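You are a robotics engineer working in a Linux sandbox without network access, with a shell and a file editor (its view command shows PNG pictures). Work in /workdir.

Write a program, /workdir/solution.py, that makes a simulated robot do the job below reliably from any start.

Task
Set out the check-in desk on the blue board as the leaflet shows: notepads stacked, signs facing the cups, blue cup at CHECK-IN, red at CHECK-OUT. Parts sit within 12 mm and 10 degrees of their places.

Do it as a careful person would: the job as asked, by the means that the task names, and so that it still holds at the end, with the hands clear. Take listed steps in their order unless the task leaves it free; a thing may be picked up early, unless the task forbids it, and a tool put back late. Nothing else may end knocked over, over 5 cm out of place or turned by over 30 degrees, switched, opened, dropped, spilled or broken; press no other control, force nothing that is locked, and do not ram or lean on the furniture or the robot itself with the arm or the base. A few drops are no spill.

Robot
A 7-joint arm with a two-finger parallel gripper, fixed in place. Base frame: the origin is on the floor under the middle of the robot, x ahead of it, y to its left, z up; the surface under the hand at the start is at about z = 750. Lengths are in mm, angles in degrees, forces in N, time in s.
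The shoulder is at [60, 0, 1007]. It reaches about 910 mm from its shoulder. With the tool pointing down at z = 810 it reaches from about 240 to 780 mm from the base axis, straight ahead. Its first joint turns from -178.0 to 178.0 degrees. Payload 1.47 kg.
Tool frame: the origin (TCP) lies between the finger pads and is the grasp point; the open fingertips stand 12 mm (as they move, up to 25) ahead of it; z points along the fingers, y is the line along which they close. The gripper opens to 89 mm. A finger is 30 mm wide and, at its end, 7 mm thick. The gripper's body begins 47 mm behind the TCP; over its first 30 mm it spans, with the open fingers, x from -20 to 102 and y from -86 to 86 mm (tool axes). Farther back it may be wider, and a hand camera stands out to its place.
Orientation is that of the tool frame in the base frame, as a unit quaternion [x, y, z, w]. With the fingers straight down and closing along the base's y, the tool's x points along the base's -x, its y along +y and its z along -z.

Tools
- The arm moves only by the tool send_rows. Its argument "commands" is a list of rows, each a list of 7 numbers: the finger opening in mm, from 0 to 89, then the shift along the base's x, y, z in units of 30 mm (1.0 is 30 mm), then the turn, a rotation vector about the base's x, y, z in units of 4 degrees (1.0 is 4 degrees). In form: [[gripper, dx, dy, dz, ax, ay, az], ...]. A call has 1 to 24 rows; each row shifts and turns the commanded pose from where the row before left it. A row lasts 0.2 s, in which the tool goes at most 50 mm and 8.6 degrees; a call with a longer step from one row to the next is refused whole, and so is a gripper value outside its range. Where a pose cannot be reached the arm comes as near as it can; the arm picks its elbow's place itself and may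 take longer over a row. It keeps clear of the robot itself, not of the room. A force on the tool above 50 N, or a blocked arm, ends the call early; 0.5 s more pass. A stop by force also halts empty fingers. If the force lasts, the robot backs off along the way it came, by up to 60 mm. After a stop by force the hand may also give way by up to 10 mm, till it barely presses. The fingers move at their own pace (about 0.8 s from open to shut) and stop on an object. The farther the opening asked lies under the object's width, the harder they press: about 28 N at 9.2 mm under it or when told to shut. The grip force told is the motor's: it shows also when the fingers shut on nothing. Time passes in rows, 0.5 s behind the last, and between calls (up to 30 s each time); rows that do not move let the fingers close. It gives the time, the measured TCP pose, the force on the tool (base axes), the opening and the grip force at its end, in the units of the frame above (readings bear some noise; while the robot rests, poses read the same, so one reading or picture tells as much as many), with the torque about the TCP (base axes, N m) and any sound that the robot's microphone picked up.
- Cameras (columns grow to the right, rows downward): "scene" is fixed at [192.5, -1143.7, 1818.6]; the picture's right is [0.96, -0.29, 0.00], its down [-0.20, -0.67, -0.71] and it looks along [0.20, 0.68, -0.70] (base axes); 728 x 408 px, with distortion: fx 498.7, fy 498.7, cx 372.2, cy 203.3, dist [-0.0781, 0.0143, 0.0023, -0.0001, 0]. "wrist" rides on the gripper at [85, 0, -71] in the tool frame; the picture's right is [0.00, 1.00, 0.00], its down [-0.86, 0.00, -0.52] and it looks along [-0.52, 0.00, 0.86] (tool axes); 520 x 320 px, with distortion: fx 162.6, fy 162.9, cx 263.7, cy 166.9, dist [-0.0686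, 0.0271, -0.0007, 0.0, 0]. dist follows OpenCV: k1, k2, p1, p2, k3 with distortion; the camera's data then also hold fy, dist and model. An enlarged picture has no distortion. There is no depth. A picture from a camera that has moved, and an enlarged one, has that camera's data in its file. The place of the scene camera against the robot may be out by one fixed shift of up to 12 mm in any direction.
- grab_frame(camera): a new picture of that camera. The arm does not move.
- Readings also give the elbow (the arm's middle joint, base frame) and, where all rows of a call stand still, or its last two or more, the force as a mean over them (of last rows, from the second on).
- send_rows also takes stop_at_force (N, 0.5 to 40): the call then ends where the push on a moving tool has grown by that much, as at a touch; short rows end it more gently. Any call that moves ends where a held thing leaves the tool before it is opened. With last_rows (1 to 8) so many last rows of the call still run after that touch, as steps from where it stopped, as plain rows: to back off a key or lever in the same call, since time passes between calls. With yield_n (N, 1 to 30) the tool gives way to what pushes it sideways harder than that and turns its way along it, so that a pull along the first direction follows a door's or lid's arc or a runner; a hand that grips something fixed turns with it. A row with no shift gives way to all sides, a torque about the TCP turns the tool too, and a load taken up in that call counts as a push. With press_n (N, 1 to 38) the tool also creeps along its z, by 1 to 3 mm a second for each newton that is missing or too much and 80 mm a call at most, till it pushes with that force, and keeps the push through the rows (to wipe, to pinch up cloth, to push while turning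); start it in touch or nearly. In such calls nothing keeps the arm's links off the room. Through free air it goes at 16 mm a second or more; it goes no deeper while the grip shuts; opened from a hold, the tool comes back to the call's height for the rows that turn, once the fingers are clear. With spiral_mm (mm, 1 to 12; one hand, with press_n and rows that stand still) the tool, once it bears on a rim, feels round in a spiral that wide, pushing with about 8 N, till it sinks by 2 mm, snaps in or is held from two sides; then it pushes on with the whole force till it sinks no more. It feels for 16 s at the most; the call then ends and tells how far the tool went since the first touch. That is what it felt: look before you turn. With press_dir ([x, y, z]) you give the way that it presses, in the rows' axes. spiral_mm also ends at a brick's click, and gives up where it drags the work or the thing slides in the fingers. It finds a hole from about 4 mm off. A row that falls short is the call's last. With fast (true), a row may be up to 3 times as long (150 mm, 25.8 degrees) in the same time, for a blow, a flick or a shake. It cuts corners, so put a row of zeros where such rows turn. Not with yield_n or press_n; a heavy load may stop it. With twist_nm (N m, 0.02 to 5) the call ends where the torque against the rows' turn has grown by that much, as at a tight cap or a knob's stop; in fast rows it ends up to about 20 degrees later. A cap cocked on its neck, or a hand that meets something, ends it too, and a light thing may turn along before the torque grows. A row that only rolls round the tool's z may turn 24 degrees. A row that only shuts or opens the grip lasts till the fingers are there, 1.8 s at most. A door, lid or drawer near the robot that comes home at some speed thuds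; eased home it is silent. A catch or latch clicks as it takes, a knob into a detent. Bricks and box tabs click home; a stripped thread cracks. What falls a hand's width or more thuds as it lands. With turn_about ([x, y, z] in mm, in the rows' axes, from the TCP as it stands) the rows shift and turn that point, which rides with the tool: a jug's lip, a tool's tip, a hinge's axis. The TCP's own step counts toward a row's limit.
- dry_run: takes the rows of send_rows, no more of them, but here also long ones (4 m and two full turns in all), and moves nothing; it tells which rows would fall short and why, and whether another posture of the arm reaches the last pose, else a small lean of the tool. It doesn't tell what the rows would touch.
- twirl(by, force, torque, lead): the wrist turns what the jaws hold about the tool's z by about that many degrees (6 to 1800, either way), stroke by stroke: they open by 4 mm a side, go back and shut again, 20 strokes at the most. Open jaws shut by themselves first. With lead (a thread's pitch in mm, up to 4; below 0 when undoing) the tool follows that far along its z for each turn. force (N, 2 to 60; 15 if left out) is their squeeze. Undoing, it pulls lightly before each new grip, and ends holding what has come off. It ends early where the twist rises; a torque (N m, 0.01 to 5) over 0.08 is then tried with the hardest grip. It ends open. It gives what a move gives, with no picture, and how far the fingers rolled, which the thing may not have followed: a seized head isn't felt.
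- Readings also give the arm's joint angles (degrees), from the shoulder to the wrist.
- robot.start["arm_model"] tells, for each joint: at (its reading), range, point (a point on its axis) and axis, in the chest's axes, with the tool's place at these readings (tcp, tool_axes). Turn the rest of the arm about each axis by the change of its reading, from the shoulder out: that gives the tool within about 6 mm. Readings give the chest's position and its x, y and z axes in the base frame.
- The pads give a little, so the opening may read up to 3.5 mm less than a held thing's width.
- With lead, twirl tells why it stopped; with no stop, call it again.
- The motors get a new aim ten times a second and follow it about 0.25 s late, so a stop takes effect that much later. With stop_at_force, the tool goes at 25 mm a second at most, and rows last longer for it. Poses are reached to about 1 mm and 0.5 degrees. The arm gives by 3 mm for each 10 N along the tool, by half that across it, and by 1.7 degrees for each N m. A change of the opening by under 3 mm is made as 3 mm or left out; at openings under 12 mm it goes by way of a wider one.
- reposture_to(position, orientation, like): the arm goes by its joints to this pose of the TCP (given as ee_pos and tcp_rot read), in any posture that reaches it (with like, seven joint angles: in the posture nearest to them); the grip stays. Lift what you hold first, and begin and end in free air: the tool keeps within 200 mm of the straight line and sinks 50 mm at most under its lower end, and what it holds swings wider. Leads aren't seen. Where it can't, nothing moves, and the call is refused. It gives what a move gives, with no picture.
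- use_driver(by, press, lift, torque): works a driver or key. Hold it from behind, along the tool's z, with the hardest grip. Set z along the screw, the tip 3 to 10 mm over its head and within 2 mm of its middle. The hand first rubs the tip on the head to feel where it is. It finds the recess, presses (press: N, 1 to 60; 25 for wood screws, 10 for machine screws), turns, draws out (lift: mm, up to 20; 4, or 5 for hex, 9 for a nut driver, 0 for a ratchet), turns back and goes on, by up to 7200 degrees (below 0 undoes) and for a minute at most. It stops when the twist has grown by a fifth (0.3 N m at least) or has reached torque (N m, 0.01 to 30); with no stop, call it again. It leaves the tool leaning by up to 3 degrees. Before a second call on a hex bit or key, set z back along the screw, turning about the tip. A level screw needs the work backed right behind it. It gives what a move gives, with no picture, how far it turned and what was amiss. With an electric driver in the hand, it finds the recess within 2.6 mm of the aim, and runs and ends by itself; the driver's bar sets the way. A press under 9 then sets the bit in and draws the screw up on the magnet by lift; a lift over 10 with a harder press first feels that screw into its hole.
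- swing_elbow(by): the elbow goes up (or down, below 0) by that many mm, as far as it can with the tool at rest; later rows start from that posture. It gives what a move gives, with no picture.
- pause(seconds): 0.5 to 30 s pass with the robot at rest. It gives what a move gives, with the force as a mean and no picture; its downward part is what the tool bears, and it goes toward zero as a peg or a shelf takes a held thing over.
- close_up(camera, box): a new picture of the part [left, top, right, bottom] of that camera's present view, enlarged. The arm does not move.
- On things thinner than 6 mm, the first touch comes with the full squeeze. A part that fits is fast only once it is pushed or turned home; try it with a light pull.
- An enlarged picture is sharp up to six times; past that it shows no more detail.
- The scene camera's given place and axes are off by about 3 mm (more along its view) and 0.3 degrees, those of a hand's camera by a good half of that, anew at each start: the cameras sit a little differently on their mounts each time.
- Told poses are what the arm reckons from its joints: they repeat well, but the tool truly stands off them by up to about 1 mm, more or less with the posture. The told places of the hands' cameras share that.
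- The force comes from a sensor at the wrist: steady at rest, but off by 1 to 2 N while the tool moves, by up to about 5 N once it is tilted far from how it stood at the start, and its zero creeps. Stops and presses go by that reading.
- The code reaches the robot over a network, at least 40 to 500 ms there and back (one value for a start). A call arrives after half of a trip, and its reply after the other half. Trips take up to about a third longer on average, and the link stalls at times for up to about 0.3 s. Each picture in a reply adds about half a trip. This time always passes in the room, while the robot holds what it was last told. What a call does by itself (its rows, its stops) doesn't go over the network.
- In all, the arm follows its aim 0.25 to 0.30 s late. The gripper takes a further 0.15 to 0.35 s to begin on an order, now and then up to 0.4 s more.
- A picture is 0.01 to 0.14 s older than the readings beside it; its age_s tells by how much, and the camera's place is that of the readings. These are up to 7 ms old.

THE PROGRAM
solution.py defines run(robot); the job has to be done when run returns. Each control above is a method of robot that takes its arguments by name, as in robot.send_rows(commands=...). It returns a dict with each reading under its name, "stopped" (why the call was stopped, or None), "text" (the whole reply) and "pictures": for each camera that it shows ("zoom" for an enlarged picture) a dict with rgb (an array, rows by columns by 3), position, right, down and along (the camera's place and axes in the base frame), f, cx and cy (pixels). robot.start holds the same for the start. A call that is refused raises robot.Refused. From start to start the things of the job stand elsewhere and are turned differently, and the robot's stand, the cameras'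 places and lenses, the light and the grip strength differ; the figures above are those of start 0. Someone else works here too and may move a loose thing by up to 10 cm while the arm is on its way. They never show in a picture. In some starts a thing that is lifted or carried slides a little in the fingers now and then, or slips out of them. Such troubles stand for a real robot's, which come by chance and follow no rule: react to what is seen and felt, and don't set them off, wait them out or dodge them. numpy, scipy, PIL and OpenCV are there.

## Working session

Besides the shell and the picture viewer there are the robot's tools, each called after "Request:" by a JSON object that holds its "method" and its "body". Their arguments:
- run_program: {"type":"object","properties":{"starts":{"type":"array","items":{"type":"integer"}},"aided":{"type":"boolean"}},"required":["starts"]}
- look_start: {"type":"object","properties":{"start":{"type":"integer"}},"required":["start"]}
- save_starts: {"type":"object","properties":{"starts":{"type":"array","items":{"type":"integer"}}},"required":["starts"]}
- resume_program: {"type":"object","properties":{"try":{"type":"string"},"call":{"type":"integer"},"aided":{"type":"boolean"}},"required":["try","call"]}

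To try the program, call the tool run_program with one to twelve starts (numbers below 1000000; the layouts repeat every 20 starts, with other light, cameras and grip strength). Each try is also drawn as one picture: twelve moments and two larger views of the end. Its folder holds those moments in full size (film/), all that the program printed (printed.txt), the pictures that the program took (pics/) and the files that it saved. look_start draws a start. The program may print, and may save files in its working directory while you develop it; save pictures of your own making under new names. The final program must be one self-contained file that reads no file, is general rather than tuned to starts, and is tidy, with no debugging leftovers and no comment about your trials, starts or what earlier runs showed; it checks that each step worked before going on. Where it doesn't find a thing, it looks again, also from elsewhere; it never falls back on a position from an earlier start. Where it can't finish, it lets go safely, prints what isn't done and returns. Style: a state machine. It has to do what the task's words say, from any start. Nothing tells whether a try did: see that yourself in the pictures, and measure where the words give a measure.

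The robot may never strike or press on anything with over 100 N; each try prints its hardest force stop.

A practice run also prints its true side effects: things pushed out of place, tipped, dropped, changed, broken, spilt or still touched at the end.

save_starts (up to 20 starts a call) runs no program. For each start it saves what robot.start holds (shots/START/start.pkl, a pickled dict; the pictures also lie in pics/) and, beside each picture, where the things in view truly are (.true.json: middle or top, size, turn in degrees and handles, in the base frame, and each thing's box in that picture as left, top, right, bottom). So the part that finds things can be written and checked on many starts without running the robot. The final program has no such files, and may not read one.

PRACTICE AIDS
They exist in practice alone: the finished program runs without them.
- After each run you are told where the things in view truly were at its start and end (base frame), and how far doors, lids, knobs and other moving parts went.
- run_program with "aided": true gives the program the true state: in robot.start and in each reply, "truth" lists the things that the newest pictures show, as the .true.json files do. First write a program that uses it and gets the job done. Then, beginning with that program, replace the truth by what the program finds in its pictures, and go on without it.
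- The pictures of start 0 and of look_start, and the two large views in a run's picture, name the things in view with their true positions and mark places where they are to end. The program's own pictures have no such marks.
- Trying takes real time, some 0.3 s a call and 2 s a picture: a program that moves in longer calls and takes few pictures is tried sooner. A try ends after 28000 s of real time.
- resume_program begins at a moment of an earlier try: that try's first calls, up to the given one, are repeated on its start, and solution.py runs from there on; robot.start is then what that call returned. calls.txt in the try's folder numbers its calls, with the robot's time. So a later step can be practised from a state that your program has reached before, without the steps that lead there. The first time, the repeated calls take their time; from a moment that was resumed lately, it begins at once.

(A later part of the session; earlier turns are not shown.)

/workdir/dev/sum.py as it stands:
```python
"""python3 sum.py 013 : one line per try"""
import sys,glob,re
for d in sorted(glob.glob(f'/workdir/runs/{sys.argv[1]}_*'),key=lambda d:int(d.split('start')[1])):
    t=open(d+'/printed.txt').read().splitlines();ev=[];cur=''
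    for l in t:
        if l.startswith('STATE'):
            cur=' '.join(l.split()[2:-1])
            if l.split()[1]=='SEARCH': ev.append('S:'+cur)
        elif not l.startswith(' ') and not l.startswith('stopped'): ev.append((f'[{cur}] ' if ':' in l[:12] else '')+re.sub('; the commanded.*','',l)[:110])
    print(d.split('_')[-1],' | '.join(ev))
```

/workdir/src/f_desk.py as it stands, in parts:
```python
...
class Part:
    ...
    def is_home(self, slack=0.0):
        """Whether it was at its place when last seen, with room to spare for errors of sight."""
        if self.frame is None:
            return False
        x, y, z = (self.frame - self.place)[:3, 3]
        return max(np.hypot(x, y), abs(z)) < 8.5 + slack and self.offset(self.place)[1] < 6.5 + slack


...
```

Request:
{"method": "run_program", "body": {"starts": [100,101,102,103,104,105,106,107,108,109,110,111], "aided": true}}

```text
start 100: the program ran to its end; ended at 943 s after 569 calls; force stops 0; side effects: none; picture: runs/019_start100/film.png
truly, at the start (base frame, mm): mesh pen pot middle [509.0, -446.0, 800.0], turned -98.0 degrees; whiteboard eraser middle [535.0, 257.0, 769.0], turned -2.0 degrees; yellow notepad middle [321.0, 317.0, 792.0], turned -95.0 degrees; yellow notepad middle [335.0, -530.0, 792.0], turned -93.0 degrees; hand gel middle [714.0, -262.0, 802.0], turned -98.0 degrees; check-in sign middle [737.0, -454.0, 770.0], turned -163.0 degrees; check-out sign middle [729.0, 240.0, 770.0], turned -4.0 degrees; cup holder middle [708.0, -15.0, 765.0], turned -86.0 degrees; blue paper cup middle [706.0, 123.0, 790.0], turned -89.0 degrees; cup holder middle [692.0, -160.0, 765.0], turned -92.0 degrees; red paper cup middle [706.0, 123.0, 798.0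], turned -89.0 degrees; desk board middle [445.0, -100.0, 773.0], turned -90.0 degrees; check-in sign face middle [732.0, -437.0, 793.0], turned to -0.9 degrees (shut -55.0, open 60.0); right notepad cover middle [335.0, -531.0, 795.0], turned to -0.0 degrees (shut 0.0, open 182.0); sign rest middle [737.0, -454.0, 760.0], turned 17.0 degrees; desk leaflet middle [901.0, -109.0, 883.0], turned -78.0 degrees
truly, at the end (base frame, mm): mesh pen pot middle [559.0, 97.0, 806.0], turned -42.0 degrees; whiteboard eraser middle [560.0, -300.0, 775.0], turned 0.0 degrees; yellow notepad middle [542.0, -100.0, 788.0], turned -90.0 degrees; yellow notepad middle [542.0, -101.0, 782.0], turned -90.0 degrees; hand gel middle [303.0, -104.0, 808.0], turned -159.0 degrees; check-in sign middle [392.0, 51.0, 756.0], turned -90.0 degrees; check-out sign middle [394.0, -253.0, 756.0], turned -90.0 degrees; cup holder middle [305.0, 50.0, 771.0], turned -42.0 degrees; blue paper cup middle [305.0, 49.0, 800.0], turned -69.0 degrees; cup holder middle [304.0, -251.0, 771.0], turned -124.0 degrees; red paper cup middle [303.0, -252.0, 800.0], turned -125.0 degrees; check-in sign face middle [374.0, 51.0, 779.0], turned to -1.0 degrees (shut -55.0, open 60.0); notepad rest middle [321.0, 317.0, 770.0], turned -95.0 degrees; desk board middle [445.0, -100.0, 773.0], turned -90.0 degrees; left notepad cover middle [542.0, -101.0, 791.0], turned to -0.0 degrees (shut 0.0, open 182.0); right notepad cover middle [542.0, -102.0, 785.0], turned to -0.0 degrees (shut 0.0, open 182.0)
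truly, parts that move: check-in sign face turns from -55 (shut) to 60 (open) degrees: -0.9 at the start, -2.8 to 5 on the way, -1 at the end; right notepad cover turns from 0 (shut) to 182 (open) degrees: -0 at the start, -0 to -0 on the way, -0 at the end; check-out sign face turns from -55 (shut) to 60 (open) degrees: -0.9 at the start, -2.5 to 5 on the way, -1 at the end; left notepad cover turns from 0 (shut) to 182 (open) degrees: -0 at the start, -0 to -0 on the way, -0 at the end

start 101: the program ran to its end; ended at 986 s after 555 calls; force stops 0; side effects: none; picture: runs/019_start101/film.png
truly, at the start (base frame, mm): mesh pen pot middle [538.0, -431.0, 800.0], turned -98.0 degrees; whiteboard eraser middle [530.0, 308.0, 769.0], turned -10.0 degrees; yellow notepad middle [330.0, 396.0, 792.0], turned -87.0 degrees; yellow notepad middle [335.0, -475.0, 792.0], turned -108.0 degrees; hand gel middle [691.0, -204.0, 802.0], turned -81.0 degrees; check-in sign middle [724.0, -413.0, 770.0], turned 178.0 degrees; check-out sign middle [725.0, 311.0, 770.0], turned 6.0 degrees; cup holder middle [721.0, 44.0, 765.0], turned -74.0 degrees; blue paper cup middle [723.0, 179.0, 790.0], turned -71.0 degrees; cup holder middle [714.0, -127.0, 765.0], turned -87.0 degrees; red paper cup middle [723.0, 179.0, 798.0], turned -71.0 degrees; desk board middle [445.0, -50.0, 773.0], turned -90.0 degrees; left notepad cover middle [330.0, 395.0, 795.0], turned to -0.0 degrees (shut 0.0, open 182.0); check-out sign face middle [727.0, 293.0, 793.0], turned to -0.9 degrees (shut -55.0, open 60.0); sign rest middle [725.0, 311.0, 760.0], turned -175.0 degrees
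truly, at the end (base frame, mm): mesh pen pot middle [561.0, 149.0, 806.0], turned -40.0 degrees; whiteboard eraser middle [562.0, -250.0, 775.0], turned 0.0 degrees; yellow notepad middle [542.0, -51.0, 782.0], turned -90.0 degrees; yellow notepad middle [542.0, -52.0, 788.0], turned -90.0 degrees; hand gel middle [305.0, -50.0, 808.0], turned -69.0 degrees; check-in sign middle [396.0, 100.0, 756.0], turned -90.0 degrees; check-out sign middle [399.0, -200.0, 756.0], turned -89.0 degrees; cup holder middle [306.0, 101.0, 771.0], turned -83.0 degrees; blue paper cup middle [307.0, 101.0, 800.0], turned -42.0 degrees; cup holder middle [306.0, -200.0, 771.0], turned -115.0 degrees; red paper cup middle [307.0, -199.0, 800.0], turned -104.0 degrees; check-in sign face middle [378.0, 100.0, 780.0], turned to -0.3 degrees (shut -55.0, open 60.0); desk board middle [445.0, -50.0, 773.0], turned -90.0 degrees; right notepad cover middle [542.0, -53.0, 791.0], turned to -0.0 degrees (shut 0.0, open 182.0); notepad rest middle [330.0, 396.0, 770.0], turned -87.0 degrees; check-out sign face middle [381.0, -200.0, 779.0], turned to -0.9 degrees (shut -55.0, open 60.0)
truly, parts that move: left notepad cover turns from 0 (shut) to 182 (open) degrees: -0 at the start, -0 to -0 on the way, -0 at the end; check-out sign face turns from -55 (shut) to 60 (open) degrees: -0.9 at the start, -3.4 to 5.1 on the way, -0.9 at the end; right notepad cover turns from 0 (shut) to 182 (open) degrees: -0 at the start, -0 to -0 on the way, -0 at the end; check-in sign face turns from -55 (shut) to 60 (open) degrees: -0.9 at the start, -1.8 to 5.8 on the way, -0.3 at the end

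start 102: the program ran to its end; ended at 909 s after 516 calls; force stops 0; side effects: none; picture: runs/019_start102/film.png
truly, at the start (base frame, mm): mesh pen pot middle [521.0, -404.0, 800.0], turned -85.0 degrees; whiteboard eraser middle [536.0, 337.0, 769.0], turned 5.0 degrees; yellow notepad middle [330.0, 390.0, 792.0], turned -88.0 degrees; yellow notepad middle [328.0, -465.0, 792.0], turned -85.0 degrees; hand gel middle [705.0, -239.0, 802.0], turned -97.0 degrees; check-in sign middle [731.0, -405.0, 770.0], turned 162.0 degrees; check-out sign middle [745.0, 287.0, 770.0], turned 11.0 degrees; cup holder middle [702.0, 11.0, 765.0], turned -79.0 degrees; blue paper cup middle [715.0, 164.0, 790.0], turned -93.0 degrees; cup holder middle [715.0, -94.0, 765.0], turned -82.0 degrees; red paper cup middle [715.0, 164.0, 798.0], turned -93.0 degrees; left notepad cover middle [330.0, 389.0, 795.0], turned to -0.0 degrees (shut 0.0, open 182.0)
truly, at the end (base frame, mm): mesh pen pot middle [559.0, 152.0, 806.0], turned -39.0 degrees; whiteboard eraser middle [561.0, -249.0, 775.0], turned 0.0 degrees; yellow notepad middle [543.0, -50.0, 788.0], turned -90.0 degrees; yellow notepad middle [542.0, -52.0, 782.0], turned -90.0 degrees; hand gel middle [308.0, -51.0, 808.0], turned -112.0 degrees; check-in sign middle [396.0, 101.0, 756.0], turned -90.0 degrees; check-out sign middle [394.0, -200.0, 756.0], turned -90.0 degrees; cup holder middle [304.0, -199.0, 771.0], turned -119.0 degrees; blue paper cup middle [306.0, 100.0, 800.0], turned -26.0 degrees; cup holder middle [306.0, 100.0, 771.0], turned -51.0 degrees; red paper cup middle [304.0, -198.0, 800.0], turned -87.0 degrees; check-in sign face middle [378.0, 101.0, 779.0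], turned to -0.9 degrees (shut -55.0, open 60.0); desk board middle [445.0, -50.0, 773.0], turned -90.0 degrees; left notepad cover middle [543.0, -51.0, 791.0], turned to -0.0 degrees (shut 0.0, open 182.0); right notepad cover middle [542.0, -53.0, 785.0], turned to -0.0 degrees (shut 0.0, open 182.0); notepad rest middle [330.0, 390.0, 770.0], turned -88.0 degrees
truly, parts that move: left notepad cover turns from 0 (shut) to 182 (open) degrees: -0 at the start, -0 to -0 on the way, -0 at the end; right notepad cover turns from 0 (shut) to 182 (open) degrees: -0 at the start, -0 to -0 on the way, -0 at the end; check-in sign face turns from -55 (shut) to 60 (open) degrees: -0.9 at the start, -2.4 to 5.1 on the way, -0.9 at the end; check-out sign face turns from -55 (shut) to 60 (open) degrees: -0.9 at the start, -6 to 5.1 on the way, -0.9 at the end

start 103: the program ran to its end; ended at 879 s after 520 calls; force stops 0; side effects: none; picture: runs/019_start103/film.png
truly, at the start (base frame, mm): mesh pen pot middle [509.0, -385.0, 800.0], turned -88.0 degrees; whiteboard eraser middle [521.0, 324.0, 769.0], turned -7.0 degrees; yellow notepad middle [336.0, 363.0, 792.0], turned -85.0 degrees; yellow notepad middle [324.0, -467.0, 792.0], turned -97.0 degrees; hand gel middle [727.0, -230.0, 802.0], turned -75.0 degrees; check-in sign middle [696.0, -404.0, 770.0], turned 162.0 degrees; check-out sign middle [733.0, 300.0, 770.0], turned -5.0 degrees; cup holder middle [699.0, 29.0, 765.0], turned -83.0 degrees; blue paper cup middle [712.0, 171.0, 790.0], turned -68.0 degrees; cup holder middle [710.0, -125.0, 765.0], turned -103.0 degrees; red paper cup middle [712.0, 171.0, 798.0], turned -68.0 degrees; left notepad cover middle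 [336.0, 363.0, 795.0], turned to -0.0 degrees (shut 0.0, open 182.0); check-out sign face middle [732.0, 282.0, 793.0], turned to -0.9 degrees (shut -55.0, open 60.0); sign rest middle [733.0, 300.0, 760.0], turned 174.0 degrees; desk board middle [445.0, -50.0, 773.0], turned -90.0 degrees
truly, at the end (base frame, mm): mesh pen pot middle [558.0, 151.0, 806.0], turned -24.0 degrees; whiteboard eraser middle [560.0, -250.0, 775.0], turned 1.0 degrees; yellow notepad middle [542.0, -51.0, 788.0], turned -90.0 degrees; yellow notepad middle [542.0, -51.0, 782.0], turned -90.0 degrees; hand gel middle [306.0, -49.0, 808.0], turned -9.0 degrees; check-in sign middle [395.0, 101.0, 756.0], turned -89.0 degrees; check-out sign middle [396.0, -201.0, 756.0], turned -90.0 degrees; cup holder middle [304.0, -201.0, 771.0], turned -124.0 degrees; blue paper cup middle [303.0, 100.0, 800.0], turned -57.0 degrees; cup holder middle [304.0, 100.0, 771.0], turned -69.0 degrees; red paper cup middle [305.0, -201.0, 800.0], turned -118.0 degrees; check-in sign face middle [377.0, 100.0, 779.0], turned to -1.1 degrees (shut -55.0, open 60.0); desk board middle [445.0, -50.0, 773.0], turned -90.0 degrees; notepad rest middle [336.0, 363.0, 770.0], turned -85.0 degrees; left notepad cover middle [542.0, -51.0, 791.0], turned to -0.0 degrees (shut 0.0, open 182.0); right notepad cover middle [542.0, -52.0, 785.0], turned to -0.0 degrees (shut 0.0, open 182.0)
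truly, parts that move: left notepad cover turns from 0 (shut) to 182 (open) degrees: -0 at the start, -0 to -0 on the way, -0 at the end; check-out sign face turns from -55 (shut) to 60 (open) degrees: -0.9 at the start, -1.9 to 4.9 on the way, -1 at the end; right notepad cover turns from 0 (shut) to 182 (open) degrees: -0 at the start, -0 to -0 on the way, -0 at the end; check-in sign face turns from -55 (shut) to 60 (open) degrees: -0.9 at the start, -6.7 to 4.8 on the way, -1.1 at the end

start 104: the program ran to its end; ended at 1262 s after 846 calls; force stops 0; side effects: none; picture: runs/019_start104/film.png
truly, at the start (base frame, mm): mesh pen pot middle [500.0, -442.0, 800.0], turned -91.0 degrees; whiteboard eraser middle [534.0, 281.0, 769.0], turned -9.0 degrees; yellow notepad middle [321.0, 322.0, 792.0], turned -80.0 degrees; yellow notepad middle [334.0, -516.0, 792.0], turned -85.0 degrees; hand gel middle [710.0, -273.0, 802.0], turned -77.0 degrees; check-in sign middle [710.0, -464.0, 770.0], turned -165.0 degrees; check-out sign middle [743.0, 235.0, 770.0], turned -2.0 degrees; cup holder middle [715.0, -4.0, 765.0], turned -126.0 degrees; blue paper cup middle [719.0, 101.0, 790.0], turned -81.0 degrees; cup holder middle [743.0, -175.0, 765.0], turned -99.0 degrees; red paper cup middle [719.0, 101.0, 798.0], turned -81.0 degrees; left notepad cover middle [321.0, 321.0, 795.0], turned to -0.0 degrees (shut 0.0, open 182.0); notepad rest middle [321.0, 322.0, 770.0], turned -80.0 degrees; desk board middle [445.0, -100.0, 773.0], turned -90.0 degrees; check-out sign face middle [743.0, 217.0, 793.0], turned to -0.9 degrees (shut -55.0, open 60.0); sign rest middle [743.0, 235.0, 760.0], turned 177.0 degrees
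truly, at the end (base frame, mm): mesh pen pot middle [560.0, 101.0, 806.0], turned -34.0 degrees; whiteboard eraser middle [561.0, -299.0, 775.0], turned 1.0 degrees; yellow notepad middle [542.0, -99.0, 782.0], turned -90.0 degrees; yellow notepad middle [542.0, -103.0, 788.0], turned -90.0 degrees; hand gel middle [305.0, -101.0, 808.0], turned -132.0 degrees; check-in sign middle [396.0, 43.0, 756.0], turned -84.0 degrees; check-out sign middle [392.0, -253.0, 756.0], turned -89.0 degrees; cup holder middle [304.0, 49.0, 771.0], turned -109.0 degrees; blue paper cup middle [303.0, 49.0, 800.0], turned -22.0 degrees; cup holder middle [306.0, -249.0, 771.0], turned -130.0 degrees; red paper cup middle [305.0, -248.0, 800.0], turned -80.0 degrees; check-in sign face middle [377.0, 41.0, 780.0], turned to 0.8 degrees (shut -55.0, open 60.0); notepad rest middle [321.0, 322.0, 770.0], turned -80.0 degrees; desk board middle [445.0, -100.0, 773.0], turned -90.0 degrees; right notepad cover middle [542.0, -104.0, 791.0], turned to -0.0 degrees (shut 0.0, open 182.0); left notepad cover middle [542.0, -100.0, 785.0], turned to -0.0 degrees (shut 0.0, open 182.0)
truly, parts that move: left notepad cover turns from 0 (shut) to 182 (open) degrees: -0 at the start, -0 to -0 on the way, -0 at the end; check-out sign face turns from -55 (shut) to 60 (open) degrees: -0.9 at the start, -1.5 to 6.2 on the way, -0.2 at the end; right notepad cover turns from 0 (shut) to 182 (open) degrees: -0 at the start, -0 to -0 on the way, -0 at the end; check-in sign face turns from -55 (shut) to 60 (open) degrees: -0.9 at the start, -3.5 to 5.3 on the way, 0.8 at the end

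start 105: the program ran to its end; ended at 941 s after 495 calls; force stops 0; side effects: none; picture: runs/019_start105/film.png
truly, at the start (base frame, mm): mesh pen pot middle [528.0, -432.0, 800.0], turned -90.0 degrees; whiteboard eraser middle [517.0, 266.0, 769.0], turned 28.0 degrees; yellow notepad middle [336.0, 346.0, 792.0], turned -92.0 degrees; yellow notepad middle [343.0, -504.0, 792.0], turned -96.0 degrees; hand gel middle [714.0, -275.0, 802.0], turned -108.0 degrees; check-in sign middle [710.0, -453.0, 770.0], turned 161.0 degrees; check-out sign middle [742.0, 240.0, 770.0], turned -5.0 degrees; cup holder middle [703.0, -52.0, 765.0], turned -83.0 degrees; blue paper cup middle [737.0, 113.0, 790.0], turned -78.0 degrees; cup holder middle [734.0, -156.0, 765.0], turned -69.0 degrees; red paper cup middle [737.0, 113.0, 798.0], turned -78.0 degrees; desk board middle [445.0, -100.0, 773.0], turned -90.0 degrees; check-out sign face middle [741.0, 222.0, 793.0], turned to -0.9 degrees (shut -55.0, open 60.0)
truly, at the end (base frame, mm): mesh pen pot middle [562.0, 100.0, 806.0], turned -35.0 degrees; whiteboard eraser middle [560.0, -301.0, 775.0], turned 0.0 degrees; yellow notepad middle [542.0, -101.0, 788.0], turned -90.0 degrees; yellow notepad middle [542.0, -102.0, 782.0], turned -90.0 degrees; hand gel middle [306.0, -100.0, 808.0], turned -138.0 degrees; check-in sign middle [396.0, 50.0, 756.0], turned -90.0 degrees; check-out sign middle [396.0, -251.0, 756.0], turned -91.0 degrees; cup holder middle [305.0, 52.0, 771.0], turned -65.0 degrees; blue paper cup middle [304.0, 51.0, 800.0], turned -70.0 degrees; cup holder middle [305.0, -250.0, 771.0], turned -102.0 degrees; red paper cup middle [305.0, -250.0, 800.0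], turned -127.0 degrees; check-in sign face middle [378.0, 50.0, 779.0], turned to -1.1 degrees (shut -55.0, open 60.0); notepad rest middle [336.0, 346.0, 770.0], turned -92.0 degrees; desk board middle [445.0, -100.0, 773.0], turned -90.0 degrees; left notepad cover middle [542.0, -102.0, 791.0], turned to -0.0 degrees (shut 0.0, open 182.0); right notepad cover middle [542.0, -103.0, 785.0], turned to -0.0 degrees (shut 0.0, open 182.0)
truly, parts that move: check-out sign face turns from -55 (shut) to 60 (open) degrees: -0.9 at the start, -2.4 to 5.1 on the way, -1 at the end; left notepad cover turns from 0 (shut) to 182 (open) degrees: -0 at the start, -0 to -0 on the way, -0 at the end; right notepad cover turns from 0 (shut) to 182 (open) degrees: -0 at the start, -0 to -0 on the way, -0 at the end; check-in sign face turns from -55 (shut) to 60 (open) degrees: -0.9 at the start, -2.3 to 5.2 on the way, -1.1 at the end

start 106: the program ran to its end; ended at 830 s after 462 calls; force stops 0; side effects: none; picture: runs/019_start106/film.png
truly, at the start (base frame, mm): mesh pen pot middle [536.0, -436.0, 800.0], turned -93.0 degrees; whiteboard eraser middle [517.0, 251.0, 769.0], turned 26.0 degrees; yellow notepad middle [325.0, 293.0, 792.0], turned -90.0 degrees; yellow notepad middle [326.0, -509.0, 792.0], turned -80.0 degrees; hand gel middle [703.0, -293.0, 802.0], turned -95.0 degrees; check-in sign middle [732.0, -449.0, 770.0], turned 172.0 degrees; check-out sign middle [727.0, 244.0, 770.0], turned 1.0 degrees; cup holder middle [715.0, -7.0, 765.0], turned -55.0 degrees; blue paper cup middle [705.0, 112.0, 790.0], turned -90.0 degrees; cup holder middle [731.0, -145.0, 765.0], turned -88.0 degrees; red paper cup middle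 [705.0, 112.0, 798.0], turned -90.0 degrees; right notepad cover middle [326.0, -510.0, 795.0], turned to -0.0 degrees (shut 0.0, open 182.0); desk board middle [445.0, -100.0, 773.0], turned -90.0 degrees
truly, at the end (base frame, mm): mesh pen pot middle [560.0, 98.0, 806.0], turned -39.0 degrees; whiteboard eraser middle [562.0, -301.0, 775.0], turned 0.0 degrees; yellow notepad middle [542.0, -99.0, 788.0], turned -90.0 degrees; yellow notepad middle [542.0, -99.0, 782.0], turned -90.0 degrees; hand gel middle [305.0, -102.0, 808.0], turned -153.0 degrees; check-in sign middle [393.0, 49.0, 756.0], turned -90.0 degrees; check-out sign middle [396.0, -249.0, 756.0], turned -90.0 degrees; cup holder middle [406.0, -16.0, 786.0], turned -79.0 degrees; blue paper cup middle [705.0, 112.0, 790.0], turned -90.0 degrees; cup holder middle [305.0, -251.0, 771.0], turned -118.0 degrees; red paper cup middle [304.0, -250.0, 800.0], turned -143.0 degrees; check-in sign face middle [374.0, 49.0, 780.0], turned to 1.6 degrees (shut -55.0, open 60.0); notepad rest middle [325.0, 293.0, 770.0], turned -90.0 degrees; desk board middle [445.0, -100.0, 773.0], turned -90.0 degrees; left notepad cover middle [542.0, -100.0, 791.0], turned to -0.0 degrees (shut 0.0, open 182.0); check-out sign face middle [378.0, -249.0, 779.0], turned to -1.4 degrees (shut -55.0, open 60.0)
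truly, parts that move: right notepad cover turns from 0 (shut) to 182 (open) degrees: -0 at the start, -0 to -0 on the way, -0 at the end; left notepad cover turns from 0 (shut) to 182 (open) degrees: -0 at the start, -0 to -0 on the way, -0 at the end; check-out sign face turns from -55 (shut) to 60 (open) degrees: -0.9 at the start, -2.1 to 5.1 on the way, -1.4 at the end; check-in sign face turns from -55 (shut) to 60 (open) degrees: -0.9 at the start, -2.1 to 5.3 on the way, 1.6 at the end

start 107: the program ran to its end; ended at 765 s after 520 calls; force stops 0; side effects: none; picture: runs/019_start107/film.png
truly, at the start (base frame, mm): mesh pen pot middle [525.0, -460.0, 800.0], turned -90.0 degrees; whiteboard eraser middle [522.0, 280.0, 769.0], turned -9.0 degrees; yellow notepad middle [338.0, 297.0, 792.0], turned -90.0 degrees; yellow notepad middle [337.0, -525.0, 792.0], turned -113.0 degrees; hand gel middle [740.0, -256.0, 802.0], turned -109.0 degrees; check-in sign middle [703.0, -451.0, 770.0], turned -169.0 degrees; check-out sign middle [731.0, 262.0, 770.0], turned 5.0 degrees; cup holder middle [737.0, -34.0, 765.0], turned -89.0 degrees; blue paper cup middle [727.0, 90.0, 790.0], turned -88.0 degrees; cup holder middle [716.0, -154.0, 765.0], turned -92.0 degrees; red paper cup middle [727.0, 90.0, 798.0], turned -88.0 degrees; desk board middle [445.0, -100.0, 773.0], turned -90.0 degrees; right notepad cover middle [337.0, -526.0, 795.0], turned to -0.0 degrees (shut 0.0, open 182.0); notepad rest middle [337.0, -525.0, 770.0], turned -113.0 degrees; check-in sign face middle [700.0, -434.0, 793.0], turned to -0.9 degrees (shut -55.0, open 60.0)
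truly, at the end (base frame, mm): mesh pen pot middle [559.0, 101.0, 806.0], turned -35.0 degrees; whiteboard eraser middle [560.0, -301.0, 775.0], turned 0.0 degrees; yellow notepad middle [543.0, -101.0, 788.0], turned -90.0 degrees; yellow notepad middle [543.0, -100.0, 782.0], turned -90.0 degrees; hand gel middle [305.0, -100.0, 808.0], turned -171.0 degrees; check-in sign middle [387.0, 48.0, 756.0], turned -94.0 degrees; check-out sign middle [395.0, -250.0, 756.0], turned -90.0 degrees; cup holder middle [305.0, 50.0, 771.0], turned -75.0 degrees; blue paper cup middle [305.0, 51.0, 800.0], turned -62.0 degrees; cup holder middle [305.0, -250.0, 771.0], turned -68.0 degrees; red paper cup middle [305.0, -251.0, 800.0], turned -150.0 degrees; check-in sign face middle [369.0, 50.0, 779.0], turned to -1.3 degrees (shut -55.0, open 60.0); notepad rest middle [338.0, 297.0, 770.0], turned -90.0 degrees; desk board middle [445.0, -100.0, 773.0], turned -90.0 degrees; left notepad cover middle [543.0, -102.0, 791.0], turned to -0.0 degrees (shut 0.0, open 182.0); right notepad cover middle [543.0, -101.0, 785.0], turned to -0.0 degrees (shut 0.0, open 182.0)
truly, parts that move: right notepad cover turns from 0 (shut) to 182 (open) degrees: -0 at the start, -0 to -0 on the way, -0 at the end; check-in sign face turns from -55 (shut) to 60 (open) degrees: -0.9 at the start, -2.6 to 5.3 on the way, -1.3 at the end; left notepad cover turns from 0 (shut) to 182 (open) degrees: -0 at the start, -0 to -0 on the way, -0 at the end; check-out sign face turns from -55 (shut) to 60 (open) degrees: -0.9 at the start, -2.1 to 5 on the way, -0.9 at the end

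start 108: the program ran to its end; ended at 1147 s after 622 calls; force stops 0; side effects: none; picture: runs/019_start108/film.png
truly, at the start (base frame, mm): mesh pen pot middle [523.0, -462.0, 800.0], turned -85.0 degrees; whiteboard eraser middle [514.0, 264.0, 769.0], turned 21.0 degrees; yellow notepad middle [329.0, 347.0, 792.0], turned -93.0 degrees; yellow notepad middle [348.0, -519.0, 792.0], turned -82.0 degrees; hand gel middle [742.0, -259.0, 802.0], turned -85.0 degrees; check-in sign middle [697.0, -458.0, 770.0], turned -168.0 degrees; check-out sign middle [737.0, 235.0, 770.0], turned 9.0 degrees; cup holder middle [731.0, -58.0, 765.0], turned -91.0 degrees; blue paper cup middle [724.0, 75.0, 790.0], turned -95.0 degrees; cup holder middle [722.0, -179.0, 765.0], turned -107.0 degrees; red paper cup middle [724.0, 75.0, 798.0], turned -95.0 degrees; desk board middle [445.0, -100.0, 773.0], turned -90.0 degrees
truly, at the end (base frame, mm): mesh pen pot middle [560.0, 101.0, 806.0], turned -28.0 degrees; whiteboard eraser middle [561.0, -300.0, 775.0], turned 0.0 degrees; yellow notepad middle [542.0, -99.0, 788.0], turned -90.0 degrees; yellow notepad middle [542.0, -101.0, 782.0], turned -90.0 degrees; hand gel middle [305.0, -101.0, 808.0], turned -147.0 degrees; check-in sign middle [395.0, 50.0, 756.0], turned -89.0 degrees; check-out sign middle [397.0, -250.0, 756.0], turned -90.0 degrees; cup holder middle [302.0, 51.0, 771.0], turned -72.0 degrees; blue paper cup middle [302.0, 52.0, 800.0], turned -92.0 degrees; cup holder middle [305.0, -250.0, 771.0], turned -70.0 degrees; red paper cup middle [305.0, -249.0, 800.0], turned -150.0 degrees; check-in sign face middle [377.0, 50.0, 780.0], turned to -0.6 degrees (shut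 -55.0, open 60.0); notepad rest middle [329.0, 347.0, 770.0], turned -93.0 degrees; desk board middle [445.0, -100.0, 773.0], turned -90.0 degrees; left notepad cover middle [542.0, -100.0, 791.0], turned to -0.0 degrees (shut 0.0, open 182.0); check-out sign face middle [379.0, -250.0, 779.0], turned to -1.6 degrees (shut -55.0, open 60.0)
truly, parts that move: left notepad cover turns from 0 (shut) to 182 (open) degrees: -0 at the start, -0 to -0 on the way, -0 at the end; right notepad cover turns from 0 (shut) to 182 (open) degrees: -0 at the start, -0 to -0 on the way, -0 at the end; check-out sign face turns from -55 (shut) to 60 (open) degrees: -0.9 at the start, -18.8 to 5 on the way, -1.6 at the end; check-in sign face turns from -55 (shut) to 60 (open) degrees: -0.9 at the start, -2.7 to 5.3 on the way, -0.6 at the end

start 109: the program ran to its end; ended at 1905 s after 1303 calls; force stops 0; side effects: none; picture: runs/019_start109/film.png
truly, at the start (base frame, mm): mesh pen pot middle [535.0, -443.0, 800.0], turned -91.0 degrees; whiteboard eraser middle [531.0, 278.0, 769.0], turned -6.0 degrees; yellow notepad middle [335.0, 323.0, 792.0], turned -82.0 degrees; yellow notepad middle [324.0, -528.0, 792.0], turned -81.0 degrees; hand gel middle [700.0, -295.0, 802.0], turned -107.0 degrees; check-in sign middle [712.0, -463.0, 770.0], turned 161.0 degrees; check-out sign middle [738.0, 222.0, 770.0], turned 1.0 degrees; cup holder middle [713.0, -19.0, 765.0], turned -73.0 degrees; blue paper cup middle [714.0, 111.0, 790.0], turned -96.0 degrees; cup holder middle [717.0, -170.0, 765.0], turned -87.0 degrees; red paper cup middle [714.0, 111.0, 798.0], turned -96.0 degrees; left notepad cover middle [335.0, 322.0, 795.0],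 turned to -0.0 degrees (shut 0.0, open 182.0); check-out sign face middle [738.0, 204.0, 793.0], turned to -0.9 degrees (shut -55.0, open 60.0); sign rest middle [738.0, 222.0, 760.0], turned 180.0 degrees
truly, at the end (base frame, mm): mesh pen pot middle [560.0, 98.0, 806.0], turned -38.0 degrees; whiteboard eraser middle [559.0, -301.0, 775.0], turned 0.0 degrees; yellow notepad middle [542.0, -103.0, 788.0], turned -90.0 degrees; yellow notepad middle [543.0, -104.0, 782.0], turned -90.0 degrees; hand gel middle [303.0, -98.0, 808.0], turned 37.0 degrees; check-in sign middle [394.0, 50.0, 756.0], turned -90.0 degrees; check-out sign middle [410.0, -257.0, 756.0], turned -94.0 degrees; cup holder middle [726.0, -32.0, 765.0], turned -113.0 degrees; blue paper cup middle [714.0, 110.0, 790.0], turned -96.0 degrees; cup holder middle [304.0, -249.0, 771.0], turned -114.0 degrees; red paper cup middle [304.0, -248.0, 800.0], turned -152.0 degrees; check-in sign face middle [376.0, 50.0, 780.0], turned to -0.3 degrees (shut -55.0, open 60.0); notepad rest middle [335.0, 323.0, 770.0], turned -82.0 degrees; desk board middle [445.0, -100.0, 773.0], turned -90.0 degrees; left notepad cover middle [542.0, -104.0, 791.0], turned to -0.0 degrees (shut 0.0, open 182.0); right notepad cover middle [543.0, -105.0, 785.0], turned to -0.0 degrees (shut 0.0, open 182.0)
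truly, parts that move: left notepad cover turns from 0 (shut) to 182 (open) degrees: -0 at the start, -0 to -0 on the way, -0 at the end; check-out sign face turns from -55 (shut) to 60 (open) degrees: -0.9 at the start, -14.2 to 5.8 on the way, 0.5 at the end; right notepad cover turns from 0 (shut) to 182 (open) degrees: -0 at the start, -0 to -0 on the way, -0 at the end; check-in sign face turns from -55 (shut) to 60 (open) degrees: -0.9 at the start, -3.1 to 6.4 on the way, -0.3 at the end

start 110: the program ran to its end; ended at 774 s after 503 calls; force stops 0; side effects: none; picture: runs/019_start110/film.png
truly, at the start (base frame, mm): mesh pen pot middle [520.0, -445.0, 800.0], turned -91.0 degrees; whiteboard eraser middle [525.0, 262.0, 769.0], turned -1.0 degrees; yellow notepad middle [327.0, 338.0, 792.0], turned -89.0 degrees; yellow notepad middle [366.0, -539.0, 792.0], turned -93.0 degrees; hand gel middle [731.0, -261.0, 802.0], turned -84.0 degrees; check-in sign middle [695.0, -456.0, 770.0], turned 159.0 degrees; check-out sign middle [720.0, 231.0, 770.0], turned 1.0 degrees; cup holder middle [723.0, -60.0, 765.0], turned -112.0 degrees; blue paper cup middle [725.0, 73.0, 790.0], turned -115.0 degrees; cup holder middle [743.0, -165.0, 765.0], turned -89.0 degrees; red paper cup middle [725.0, 73.0, 798.0], turned -115.0 degrees; left notepad cover middle [327.0, 337.0, 795.0], turned to -0.0 degrees (shut 0.0, open 182.0); desk board middle [445.0, -100.0, 773.0], turned -90.0 degrees; notepad rest middle [327.0, 338.0, 770.0], turned -89.0 degrees; check-out sign face middle [720.0, 213.0, 793.0], turned to -0.9 degrees (shut -55.0, open 60.0); sign rest middle [720.0, 231.0, 760.0], turned 180.0 degrees
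truly, at the end (base frame, mm): mesh pen pot middle [560.0, 102.0, 806.0], turned -36.0 degrees; whiteboard eraser middle [560.0, -300.0, 775.0], turned 0.0 degrees; yellow notepad middle [542.0, -102.0, 788.0], turned -90.0 degrees; yellow notepad middle [542.0, -103.0, 782.0], turned -90.0 degrees; hand gel middle [305.0, -100.0, 808.0], turned -24.0 degrees; check-in sign middle [395.0, 49.0, 756.0], turned -90.0 degrees; check-out sign middle [395.0, -251.0, 756.0], turned -90.0 degrees; cup holder middle [410.0, -20.0, 786.0], turned -85.0 degrees; blue paper cup middle [725.0, 73.0, 790.0], turned -115.0 degrees; cup holder middle [304.0, -251.0, 771.0], turned -91.0 degrees; red paper cup middle [304.0, -252.0, 800.0], turned -167.0 degrees; check-in sign face middle [377.0, 49.0, 779.0], turned to -1.3 degrees (shut -55.0, open 60.0); notepad rest middle [327.0, 338.0, 770.0], turned -89.0 degrees; desk board middle [445.0, -100.0, 773.0], turned -90.0 degrees; left notepad cover middle [542.0, -103.0, 791.0], turned to -0.0 degrees (shut 0.0, open 182.0); right notepad cover middle [542.0, -103.0, 785.0], turned to -0.0 degrees (shut 0.0, open 182.0)
truly, parts that move: left notepad cover turns from 0 (shut) to 182 (open) degrees: -0 at the start, -0 to -0 on the way, -0 at the end; check-out sign face turns from -55 (shut) to 60 (open) degrees: -0.9 at the start, -18.2 to 5.2 on the way, -1.3 at the end; right notepad cover turns from 0 (shut) to 182 (open) degrees: -0 at the start, -0 to -0 on the way, -0 at the end; check-in sign face turns from -55 (shut) to 60 (open) degrees: -0.9 at the start, -12.4 to 5.2 on the way, -1.3 at the end

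start 111: the program ran to its end; ended at 869 s after 548 calls; force stops 0; side effects: none; picture: runs/019_start111/film.png
truly, at the start (base frame, mm): mesh pen pot middle [511.0, -355.0, 800.0], turned -95.0 degrees; whiteboard eraser middle [530.0, 370.0, 769.0], turned 0.0 degrees; yellow notepad middle [350.0, 400.0, 792.0], turned -88.0 degrees; yellow notepad middle [320.0, -447.0, 792.0], turned -96.0 degrees; hand gel middle [704.0, -185.0, 802.0], turned -98.0 degrees; check-in sign middle [725.0, -341.0, 770.0], turned 178.0 degrees; check-out sign middle [721.0, 354.0, 770.0], turned -3.0 degrees; cup holder middle [701.0, 56.0, 765.0], turned -99.0 degrees; blue paper cup middle [716.0, 210.0, 790.0], turned -107.0 degrees; cup holder middle [721.0, -60.0, 765.0], turned -101.0 degrees; red paper cup middle [716.0, 210.0, 798.0], turned -107.0 degrees; left notepad cover middle [350.0, 399.0, 795.0], turned to -0.0 degrees (shut 0.0, open 182.0)
truly, at the end (base frame, mm): mesh pen pot middle [559.0, 198.0, 806.0], turned -35.0 degrees; whiteboard eraser middle [560.0, -201.0, 775.0], turned 0.0 degrees; yellow notepad middle [542.0, -4.0, 788.0], turned -90.0 degrees; yellow notepad middle [543.0, 2.0, 782.0], turned -90.0 degrees; hand gel middle [304.0, -1.0, 808.0], turned -79.0 degrees; check-in sign middle [395.0, 152.0, 756.0], turned -90.0 degrees; check-out sign middle [393.0, -152.0, 756.0], turned -90.0 degrees; cup holder middle [304.0, -151.0, 771.0], turned -7.0 degrees; blue paper cup middle [304.0, 150.0, 800.0], turned -34.0 degrees; cup holder middle [305.0, 150.0, 771.0], turned -94.0 degrees; red paper cup middle [302.0, -152.0, 800.0], turned -95.0 degrees; check-in sign face middle [377.0, 152.0, 779.0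], turned to -0.8 degrees (shut -55.0, open 60.0); desk board middle [445.0, 0.0, 773.0], turned -90.0 degrees; left notepad cover middle [542.0, -5.0, 791.0], turned to -0.0 degrees (shut 0.0, open 182.0); right notepad cover middle [543.0, 2.0, 785.0], turned to -0.0 degrees (shut 0.0, open 182.0); check-out sign face middle [375.0, -152.0, 779.0], turned to -0.8 degrees (shut -55.0, open 60.0)
truly, parts that move: left notepad cover turns from 0 (shut) to 182 (open) degrees: -0 at the start, -0 to -0 on the way, -0 at the end; right notepad cover turns from 0 (shut) to 182 (open) degrees: -0 at the start, -0 to -0 on the way, -0 at the end; check-in sign face turns from -55 (shut) to 60 (open) degrees: -0.9 at the start, -2.7 to 5.3 on the way, -0.8 at the end; check-out sign face turns from -55 (shut) to 60 (open) degrees: -0.9 at the start, -2.8 to 5.3 on the way, -0.8 at the end
```

```bash
cd /workdir
python3 dev/sum.py 019 | sed 's/carry: let go on purpose/DROP/g; s/cpu [0-9]* pictures//' | cut -c1-900; grep -h DROPPED runs/019_start1{06,09,10,04}/printed.txt | cut -c1-300
```

```text
start100 DROPPED CHECK-IN sign [642.1, -439.1, 987.1] {"('che', [721.0, -408.0, 761.0], 19, [750.0, 772.0])"} | [CHECK-IN sign] DROP | S:CHECK-IN sign | [CHECK-IN sign] approach: there is no way to take the CHECK-IN sign | S:CHECK-IN sign | DROPPED blue cup [439.9, -26.0, 910.6] {"('red', [502.0, -37.0, 840.0], 0, [800.0, 880.0])", "('blu', [501.0,  | [blue cup] DROP | S:blue cup | DROPPED hand gel [669.0, -237.1, 894.4] {"('han', [697.0, -256.0, 802.0], 0, [750.0, 854.0])"} | [hand gel] DROP | S:hand gel | The desk is set out. |  155 time 942.0 MB 389
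start101 DROPPED CHECK-OUT sign [674.8, 267.1, 950.2] {"('che', [699.0, 255.0, 765.0], 25, [750.0, 779.0])"} | [CHECK-OUT sign] DROP | S:CHECK-OUT sign | DROPPED blue cup [624.3, 60.5, 903.1] {"('blu', [644.0, 83.0, 796.0], 0, [756.0, 836.0])", "('red', [644.0, 83 | [blue cup] DROP | S:blue cup | DROPPED hand gel [490.8, -110.8, 890.9] {"('han', [522.0, -121.0, 844.0], 0, [792.0, 896.0])"} | [hand gel] DROP | S:hand gel | The desk is set out. |  150 time 984.1 MB 419
start102 DROPPED pen pot [530.2, -214.6, 898.0] {"('mes', [544.0, -206.0, 819.0], 28, [745.0, 893.0])"} | [pen pot] DROP | S:pen pot | DROPPED eraser [476.1, -111.6, 837.4] {"('whi', [457.0, -69.0, 775.0], 0, [756.0, 794.0])"} | [eraser] DROP | S:eraser | DROPPED hand gel [599.4, -95.6, 894.4] {"('han', [618.0, -122.0, 847.0], 11, [790.0, 903.0])"} | [hand gel] DROP | S:hand gel | The desk is set out. |  131 time 906.9 MB 360
start103 DROPPED pen pot [491.0, -362.2, 873.7] {"('mes', [522.0, -350.0, 812.0], 12, [750.0, 874.0])"} | [pen pot] DROP | S:pen pot | DROPPED CHECK-IN sign [411.0, -107.7, 899.7] {"('che', [430.0, -102.0, 785.0], 17, [756.0, 814.0])"} | [CHECK-IN sign] DROP | S:CHECK-IN sign | DROPPED CHECK-OUT sign [436.6, -5.2, 899.4] {"('che', [446.0, 34.0, 796.0], 3, [792.0, 801.0])"} | [CHECK-OUT sign] DROP | S:CHECK-OUT sign | The desk is set out. |  131 time 877.0 MB 356
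start104 DROPPED eraser [501.7, -54.2, 873.0] {"('whi', [493.0, 0.0, 775.0], 0, [756.0, 794.0])"} | [eraser] DROP | S:eraser | DROPPED CHECK-IN sign [601.2, -365.8, 939.2] {"('che', [648.0, -412.0, 750.0], 0, [750.0, 751.0])"} | [CHECK-IN sign] DROP | S:CHECK-IN sign | DROPPED blue cup [342.9, 23.3, 910.6] {"('blu', [334.0, -27.0, 784.0], 83, [732.0, 835.0])", "('red', [324.0,  | [blue cup] DROP | S:blue cup | [blue cup] approach: the blue cup has moved | S:blue cup | S:blue cup | [blue cup] approach: the blue cup has moved | S:blue cup | The desk is set out. |  253 time 1260.9 MB 500
start105 DROPPED pen pot [550.6, -147.5, 898.2] {"('mes', [547.0, -230.0, 806.0], 0, [756.0, 856.0])"} | [pen pot] DROP | S:pen pot | DROPPED CHECK-IN holder [305.0, 50.7, 828.8] {"('cup', [304.0, 52.0, 771.0], 0, [756.0, 787.0])"} | [CHECK-IN holder] DROP | S:CHECK-IN holder | DROPPED blue cup [359.9, 22.0, 910.5] {"('blu', [325.0, -24.0, 784.0], 83, [742.0, 827.0])", "('red', [317.0,  | [blue cup] DROP | S:blue cup | The desk is set out. |  123 time 938.3 MB 354
start106 DROPPED CHECK-IN holder [398.3, 8.3, 861.1] {"('cup', [406.0, -16.0, 786.0], 86, [745.0, 827.0])"} | [CHECK-IN holder] DROP | S:CHECK-IN holder | [CHECK-IN holder] approach: there is no way to take the CHECK-IN holder | S:CHECK-IN holder | [CHECK-IN holder] approach: there is no way to take the CHECK-IN holder | S:CHECK-IN holder | DROPPED CHECK-OUT holder [656.4, -195.6, 853.1] {"('cup', [682.0, -184.0, 765.0], 0, [750.0, 781.0])"} | [CHECK-OUT holder] DROP | S:CHECK-OUT holder | Not in place: CHECK-IN holder, blue cup. |  120 time 827.2 MB 355
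start107 DROPPED CHECK-OUT holder [674.5, -180.5, 853.0] {"('cup', [708.0, -157.0, 765.0], 0, [750.0, 781.0])"} | [CHECK-OUT holder] DROP | S:CHECK-OUT holder | DROPPED blue cup [411.3, -19.2, 910.7] {"('blu', [425.0, -41.0, 797.0], 1, [756.0, 837.0])", "('red', [425.0,  | [blue cup] DROP | S:blue cup | DROPPED red cup [346.9, -113.1, 916.6] {"('red', [288.0, -87.0, 784.0], 83, [739.0, 828.0])"} | [red cup] DROP | S:red cup | The desk is set out. |  130 time 764.7 MB 355
start108 DROPPED CHECK-OUT holder [343.3, -238.9, 860.9] {"('cup', [369.0, -233.0, 784.0], 34, [748.0, 821.0])", "('cup | [CHECK-OUT holder] DROP | S:CHECK-OUT holder | DROPPED red cup [345.7, -64.1, 938.0] {"('red', [337.0, -18.0, 796.0], 0, [756.0, 836.0])"} | [red cup] DROP | S:red cup | DROPPED hand gel [672.1, -250.7, 885.1] {"('han', [715.0, -269.0, 802.0], 0, [750.0, 854.0])"} | [hand gel] DROP | S:hand gel | The desk is set out. |  174 time 1144.0 MB 354
start109 [eraser] carry: stopped in row 9: the held thing left the tool | S:eraser | DROPPED CHECK-OUT sign [736.9, 216.5, 1022.2] {"('che', [738.0, 205.0, 770.0], 0, [770.0, 771.0])"} | [CHECK-OUT sign] DROP | S:CHECK-OUT sign | DROPPED CHECK-IN holder [608.5, -27.0, 852.8] {"('cup', [717.0, -170.0, 765.0], 0, [750.0, 781.0])", "('cup',  | [CHECK-IN holder] DROP | S:CHECK-IN holder | [CHECK-IN holder] approach: there is no way to take the CHECK-IN holder | S:CHECK-IN holder | [CHECK-IN holder] approach: there is no way to take the CHECK-IN holder | S:CHECK-IN holder | DROPPED CHECK-OUT holder [322.9, -254.5, 857.2] {"('cup', [354.0, -261.0, 771.0], 0, [756.0, 787.0])"} | [CHECK-OUT holder] DROP | S:CHECK-OUT holder | [CHECK-OUT sign] set_down: the CHECK-OUT sign touched down too early | S:CHECK-OUT sign | [CHECK-OUT sign] set_down: the CHECK-OUT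 sign touched down too early | S:CHECK-OUT
start110 DROPPED eraser [549.7, -280.3, 817.3] {"('whi', [534.0, -264.0, 775.0], 0, [756.0, 794.0])"} | [eraser] DROP | S:eraser | DROPPED CHECK-OUT sign [458.2, 34.9, 943.7] {"('che', [484.0, 39.0, 796.0], 2, [792.0, 800.0])"} | [CHECK-OUT sign] DROP | S:CHECK-OUT sign | DROPPED CHECK-IN holder [410.4, -3.6, 861.7] {"('cup', [410.0, -20.0, 786.0], 86, [750.0, 822.0])"} | [CHECK-IN holder] DROP | S:CHECK-IN holder | [CHECK-IN holder] approach: there is no way to take the CHECK-IN holder | S:CHECK-IN holder | [CHECK-IN holder] approach: there is no way to take the CHECK-IN holder | S:CHECK-IN holder | Not in place: CHECK-IN holder, blue cup. |  129 time 773.6 MB 354
start111 [pen pot] take: the pen pot has moved | S:pen pot | DROPPED CHECK-OUT holder [446.8, -134.7, 861.4] {"('cup', [498.0, -144.0, 785.0], 86, [743.0, 827.0])"} | [CHECK-OUT holder] DROP | S:CHECK-OUT holder | DROPPED red cup [335.3, -72.2, 920.1] {"('red', [345.0, -22.0, 796.0], 0, [756.0, 836.0])"} | [red cup] DROP | S:red cup | DROPPED hand gel [499.5, -59.1, 890.9] {"('han', [548.0, -80.0, 844.0], 0, [792.0, 896.0])"} | [hand gel] DROP | S:hand gel | The desk is set out. |  139 time 867.3 MB 356
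DROPPED CHECK-IN holder [398.3, 8.3, 861.1] {"('cup', [406.0, -16.0, 786.0], 86, [745.0, 827.0])"}
DROPPED CHECK-OUT holder [656.4, -195.6, 853.1] {"('cup', [682.0, -184.0, 765.0], 0, [750.0, 781.0])"}
DROPPED CHECK-OUT sign [736.9, 216.5, 1022.2] {"('che', [738.0, 205.0, 770.0], 0, [770.0, 771.0])"}
DROPPED CHECK-IN holder [608.5, -27.0, 852.8] {"('cup', [717.0, -170.0, 765.0], 0, [750.0, 781.0])", "('cup', [726.0, -32.0, 765.0], 180, [750.0, 781.0])"}
DROPPED CHECK-OUT holder [322.9, -254.5, 857.2] {"('cup', [354.0, -261.0, 771.0], 0, [756.0, 787.0])"}
DROPPED eraser [549.7, -280.3, 817.3] {"('whi', [534.0, -264.0, 775.0], 0, [756.0, 794.0])"}
DROPPED CHECK-OUT sign [458.2, 34.9, 943.7] {"('che', [484.0, 39.0, 796.0], 2, [792.0, 800.0])"}
DROPPED CHECK-IN holder [410.4, -3.6, 861.7] {"('cup', [410.0, -20.0, 786.0], 86, [750.0, 822.0])"}
DROPPED eraser [501.7, -54.2, 873.0] {"('whi', [493.0, 0.0, 775.0], 0, [756.0, 794.0])"}
DROPPED CHECK-IN sign [601.2, -365.8, 939.2] {"('che', [648.0, -412.0, 750.0], 0, [750.0, 751.0])"}
DROPPED blue cup [342.9, 23.3, 910.6] {"('blu', [334.0, -27.0, 784.0], 83, [732.0, 835.0])", "('red', [324.0, -30.0, 785.0], 83, [733.0, 836.0])"}
```

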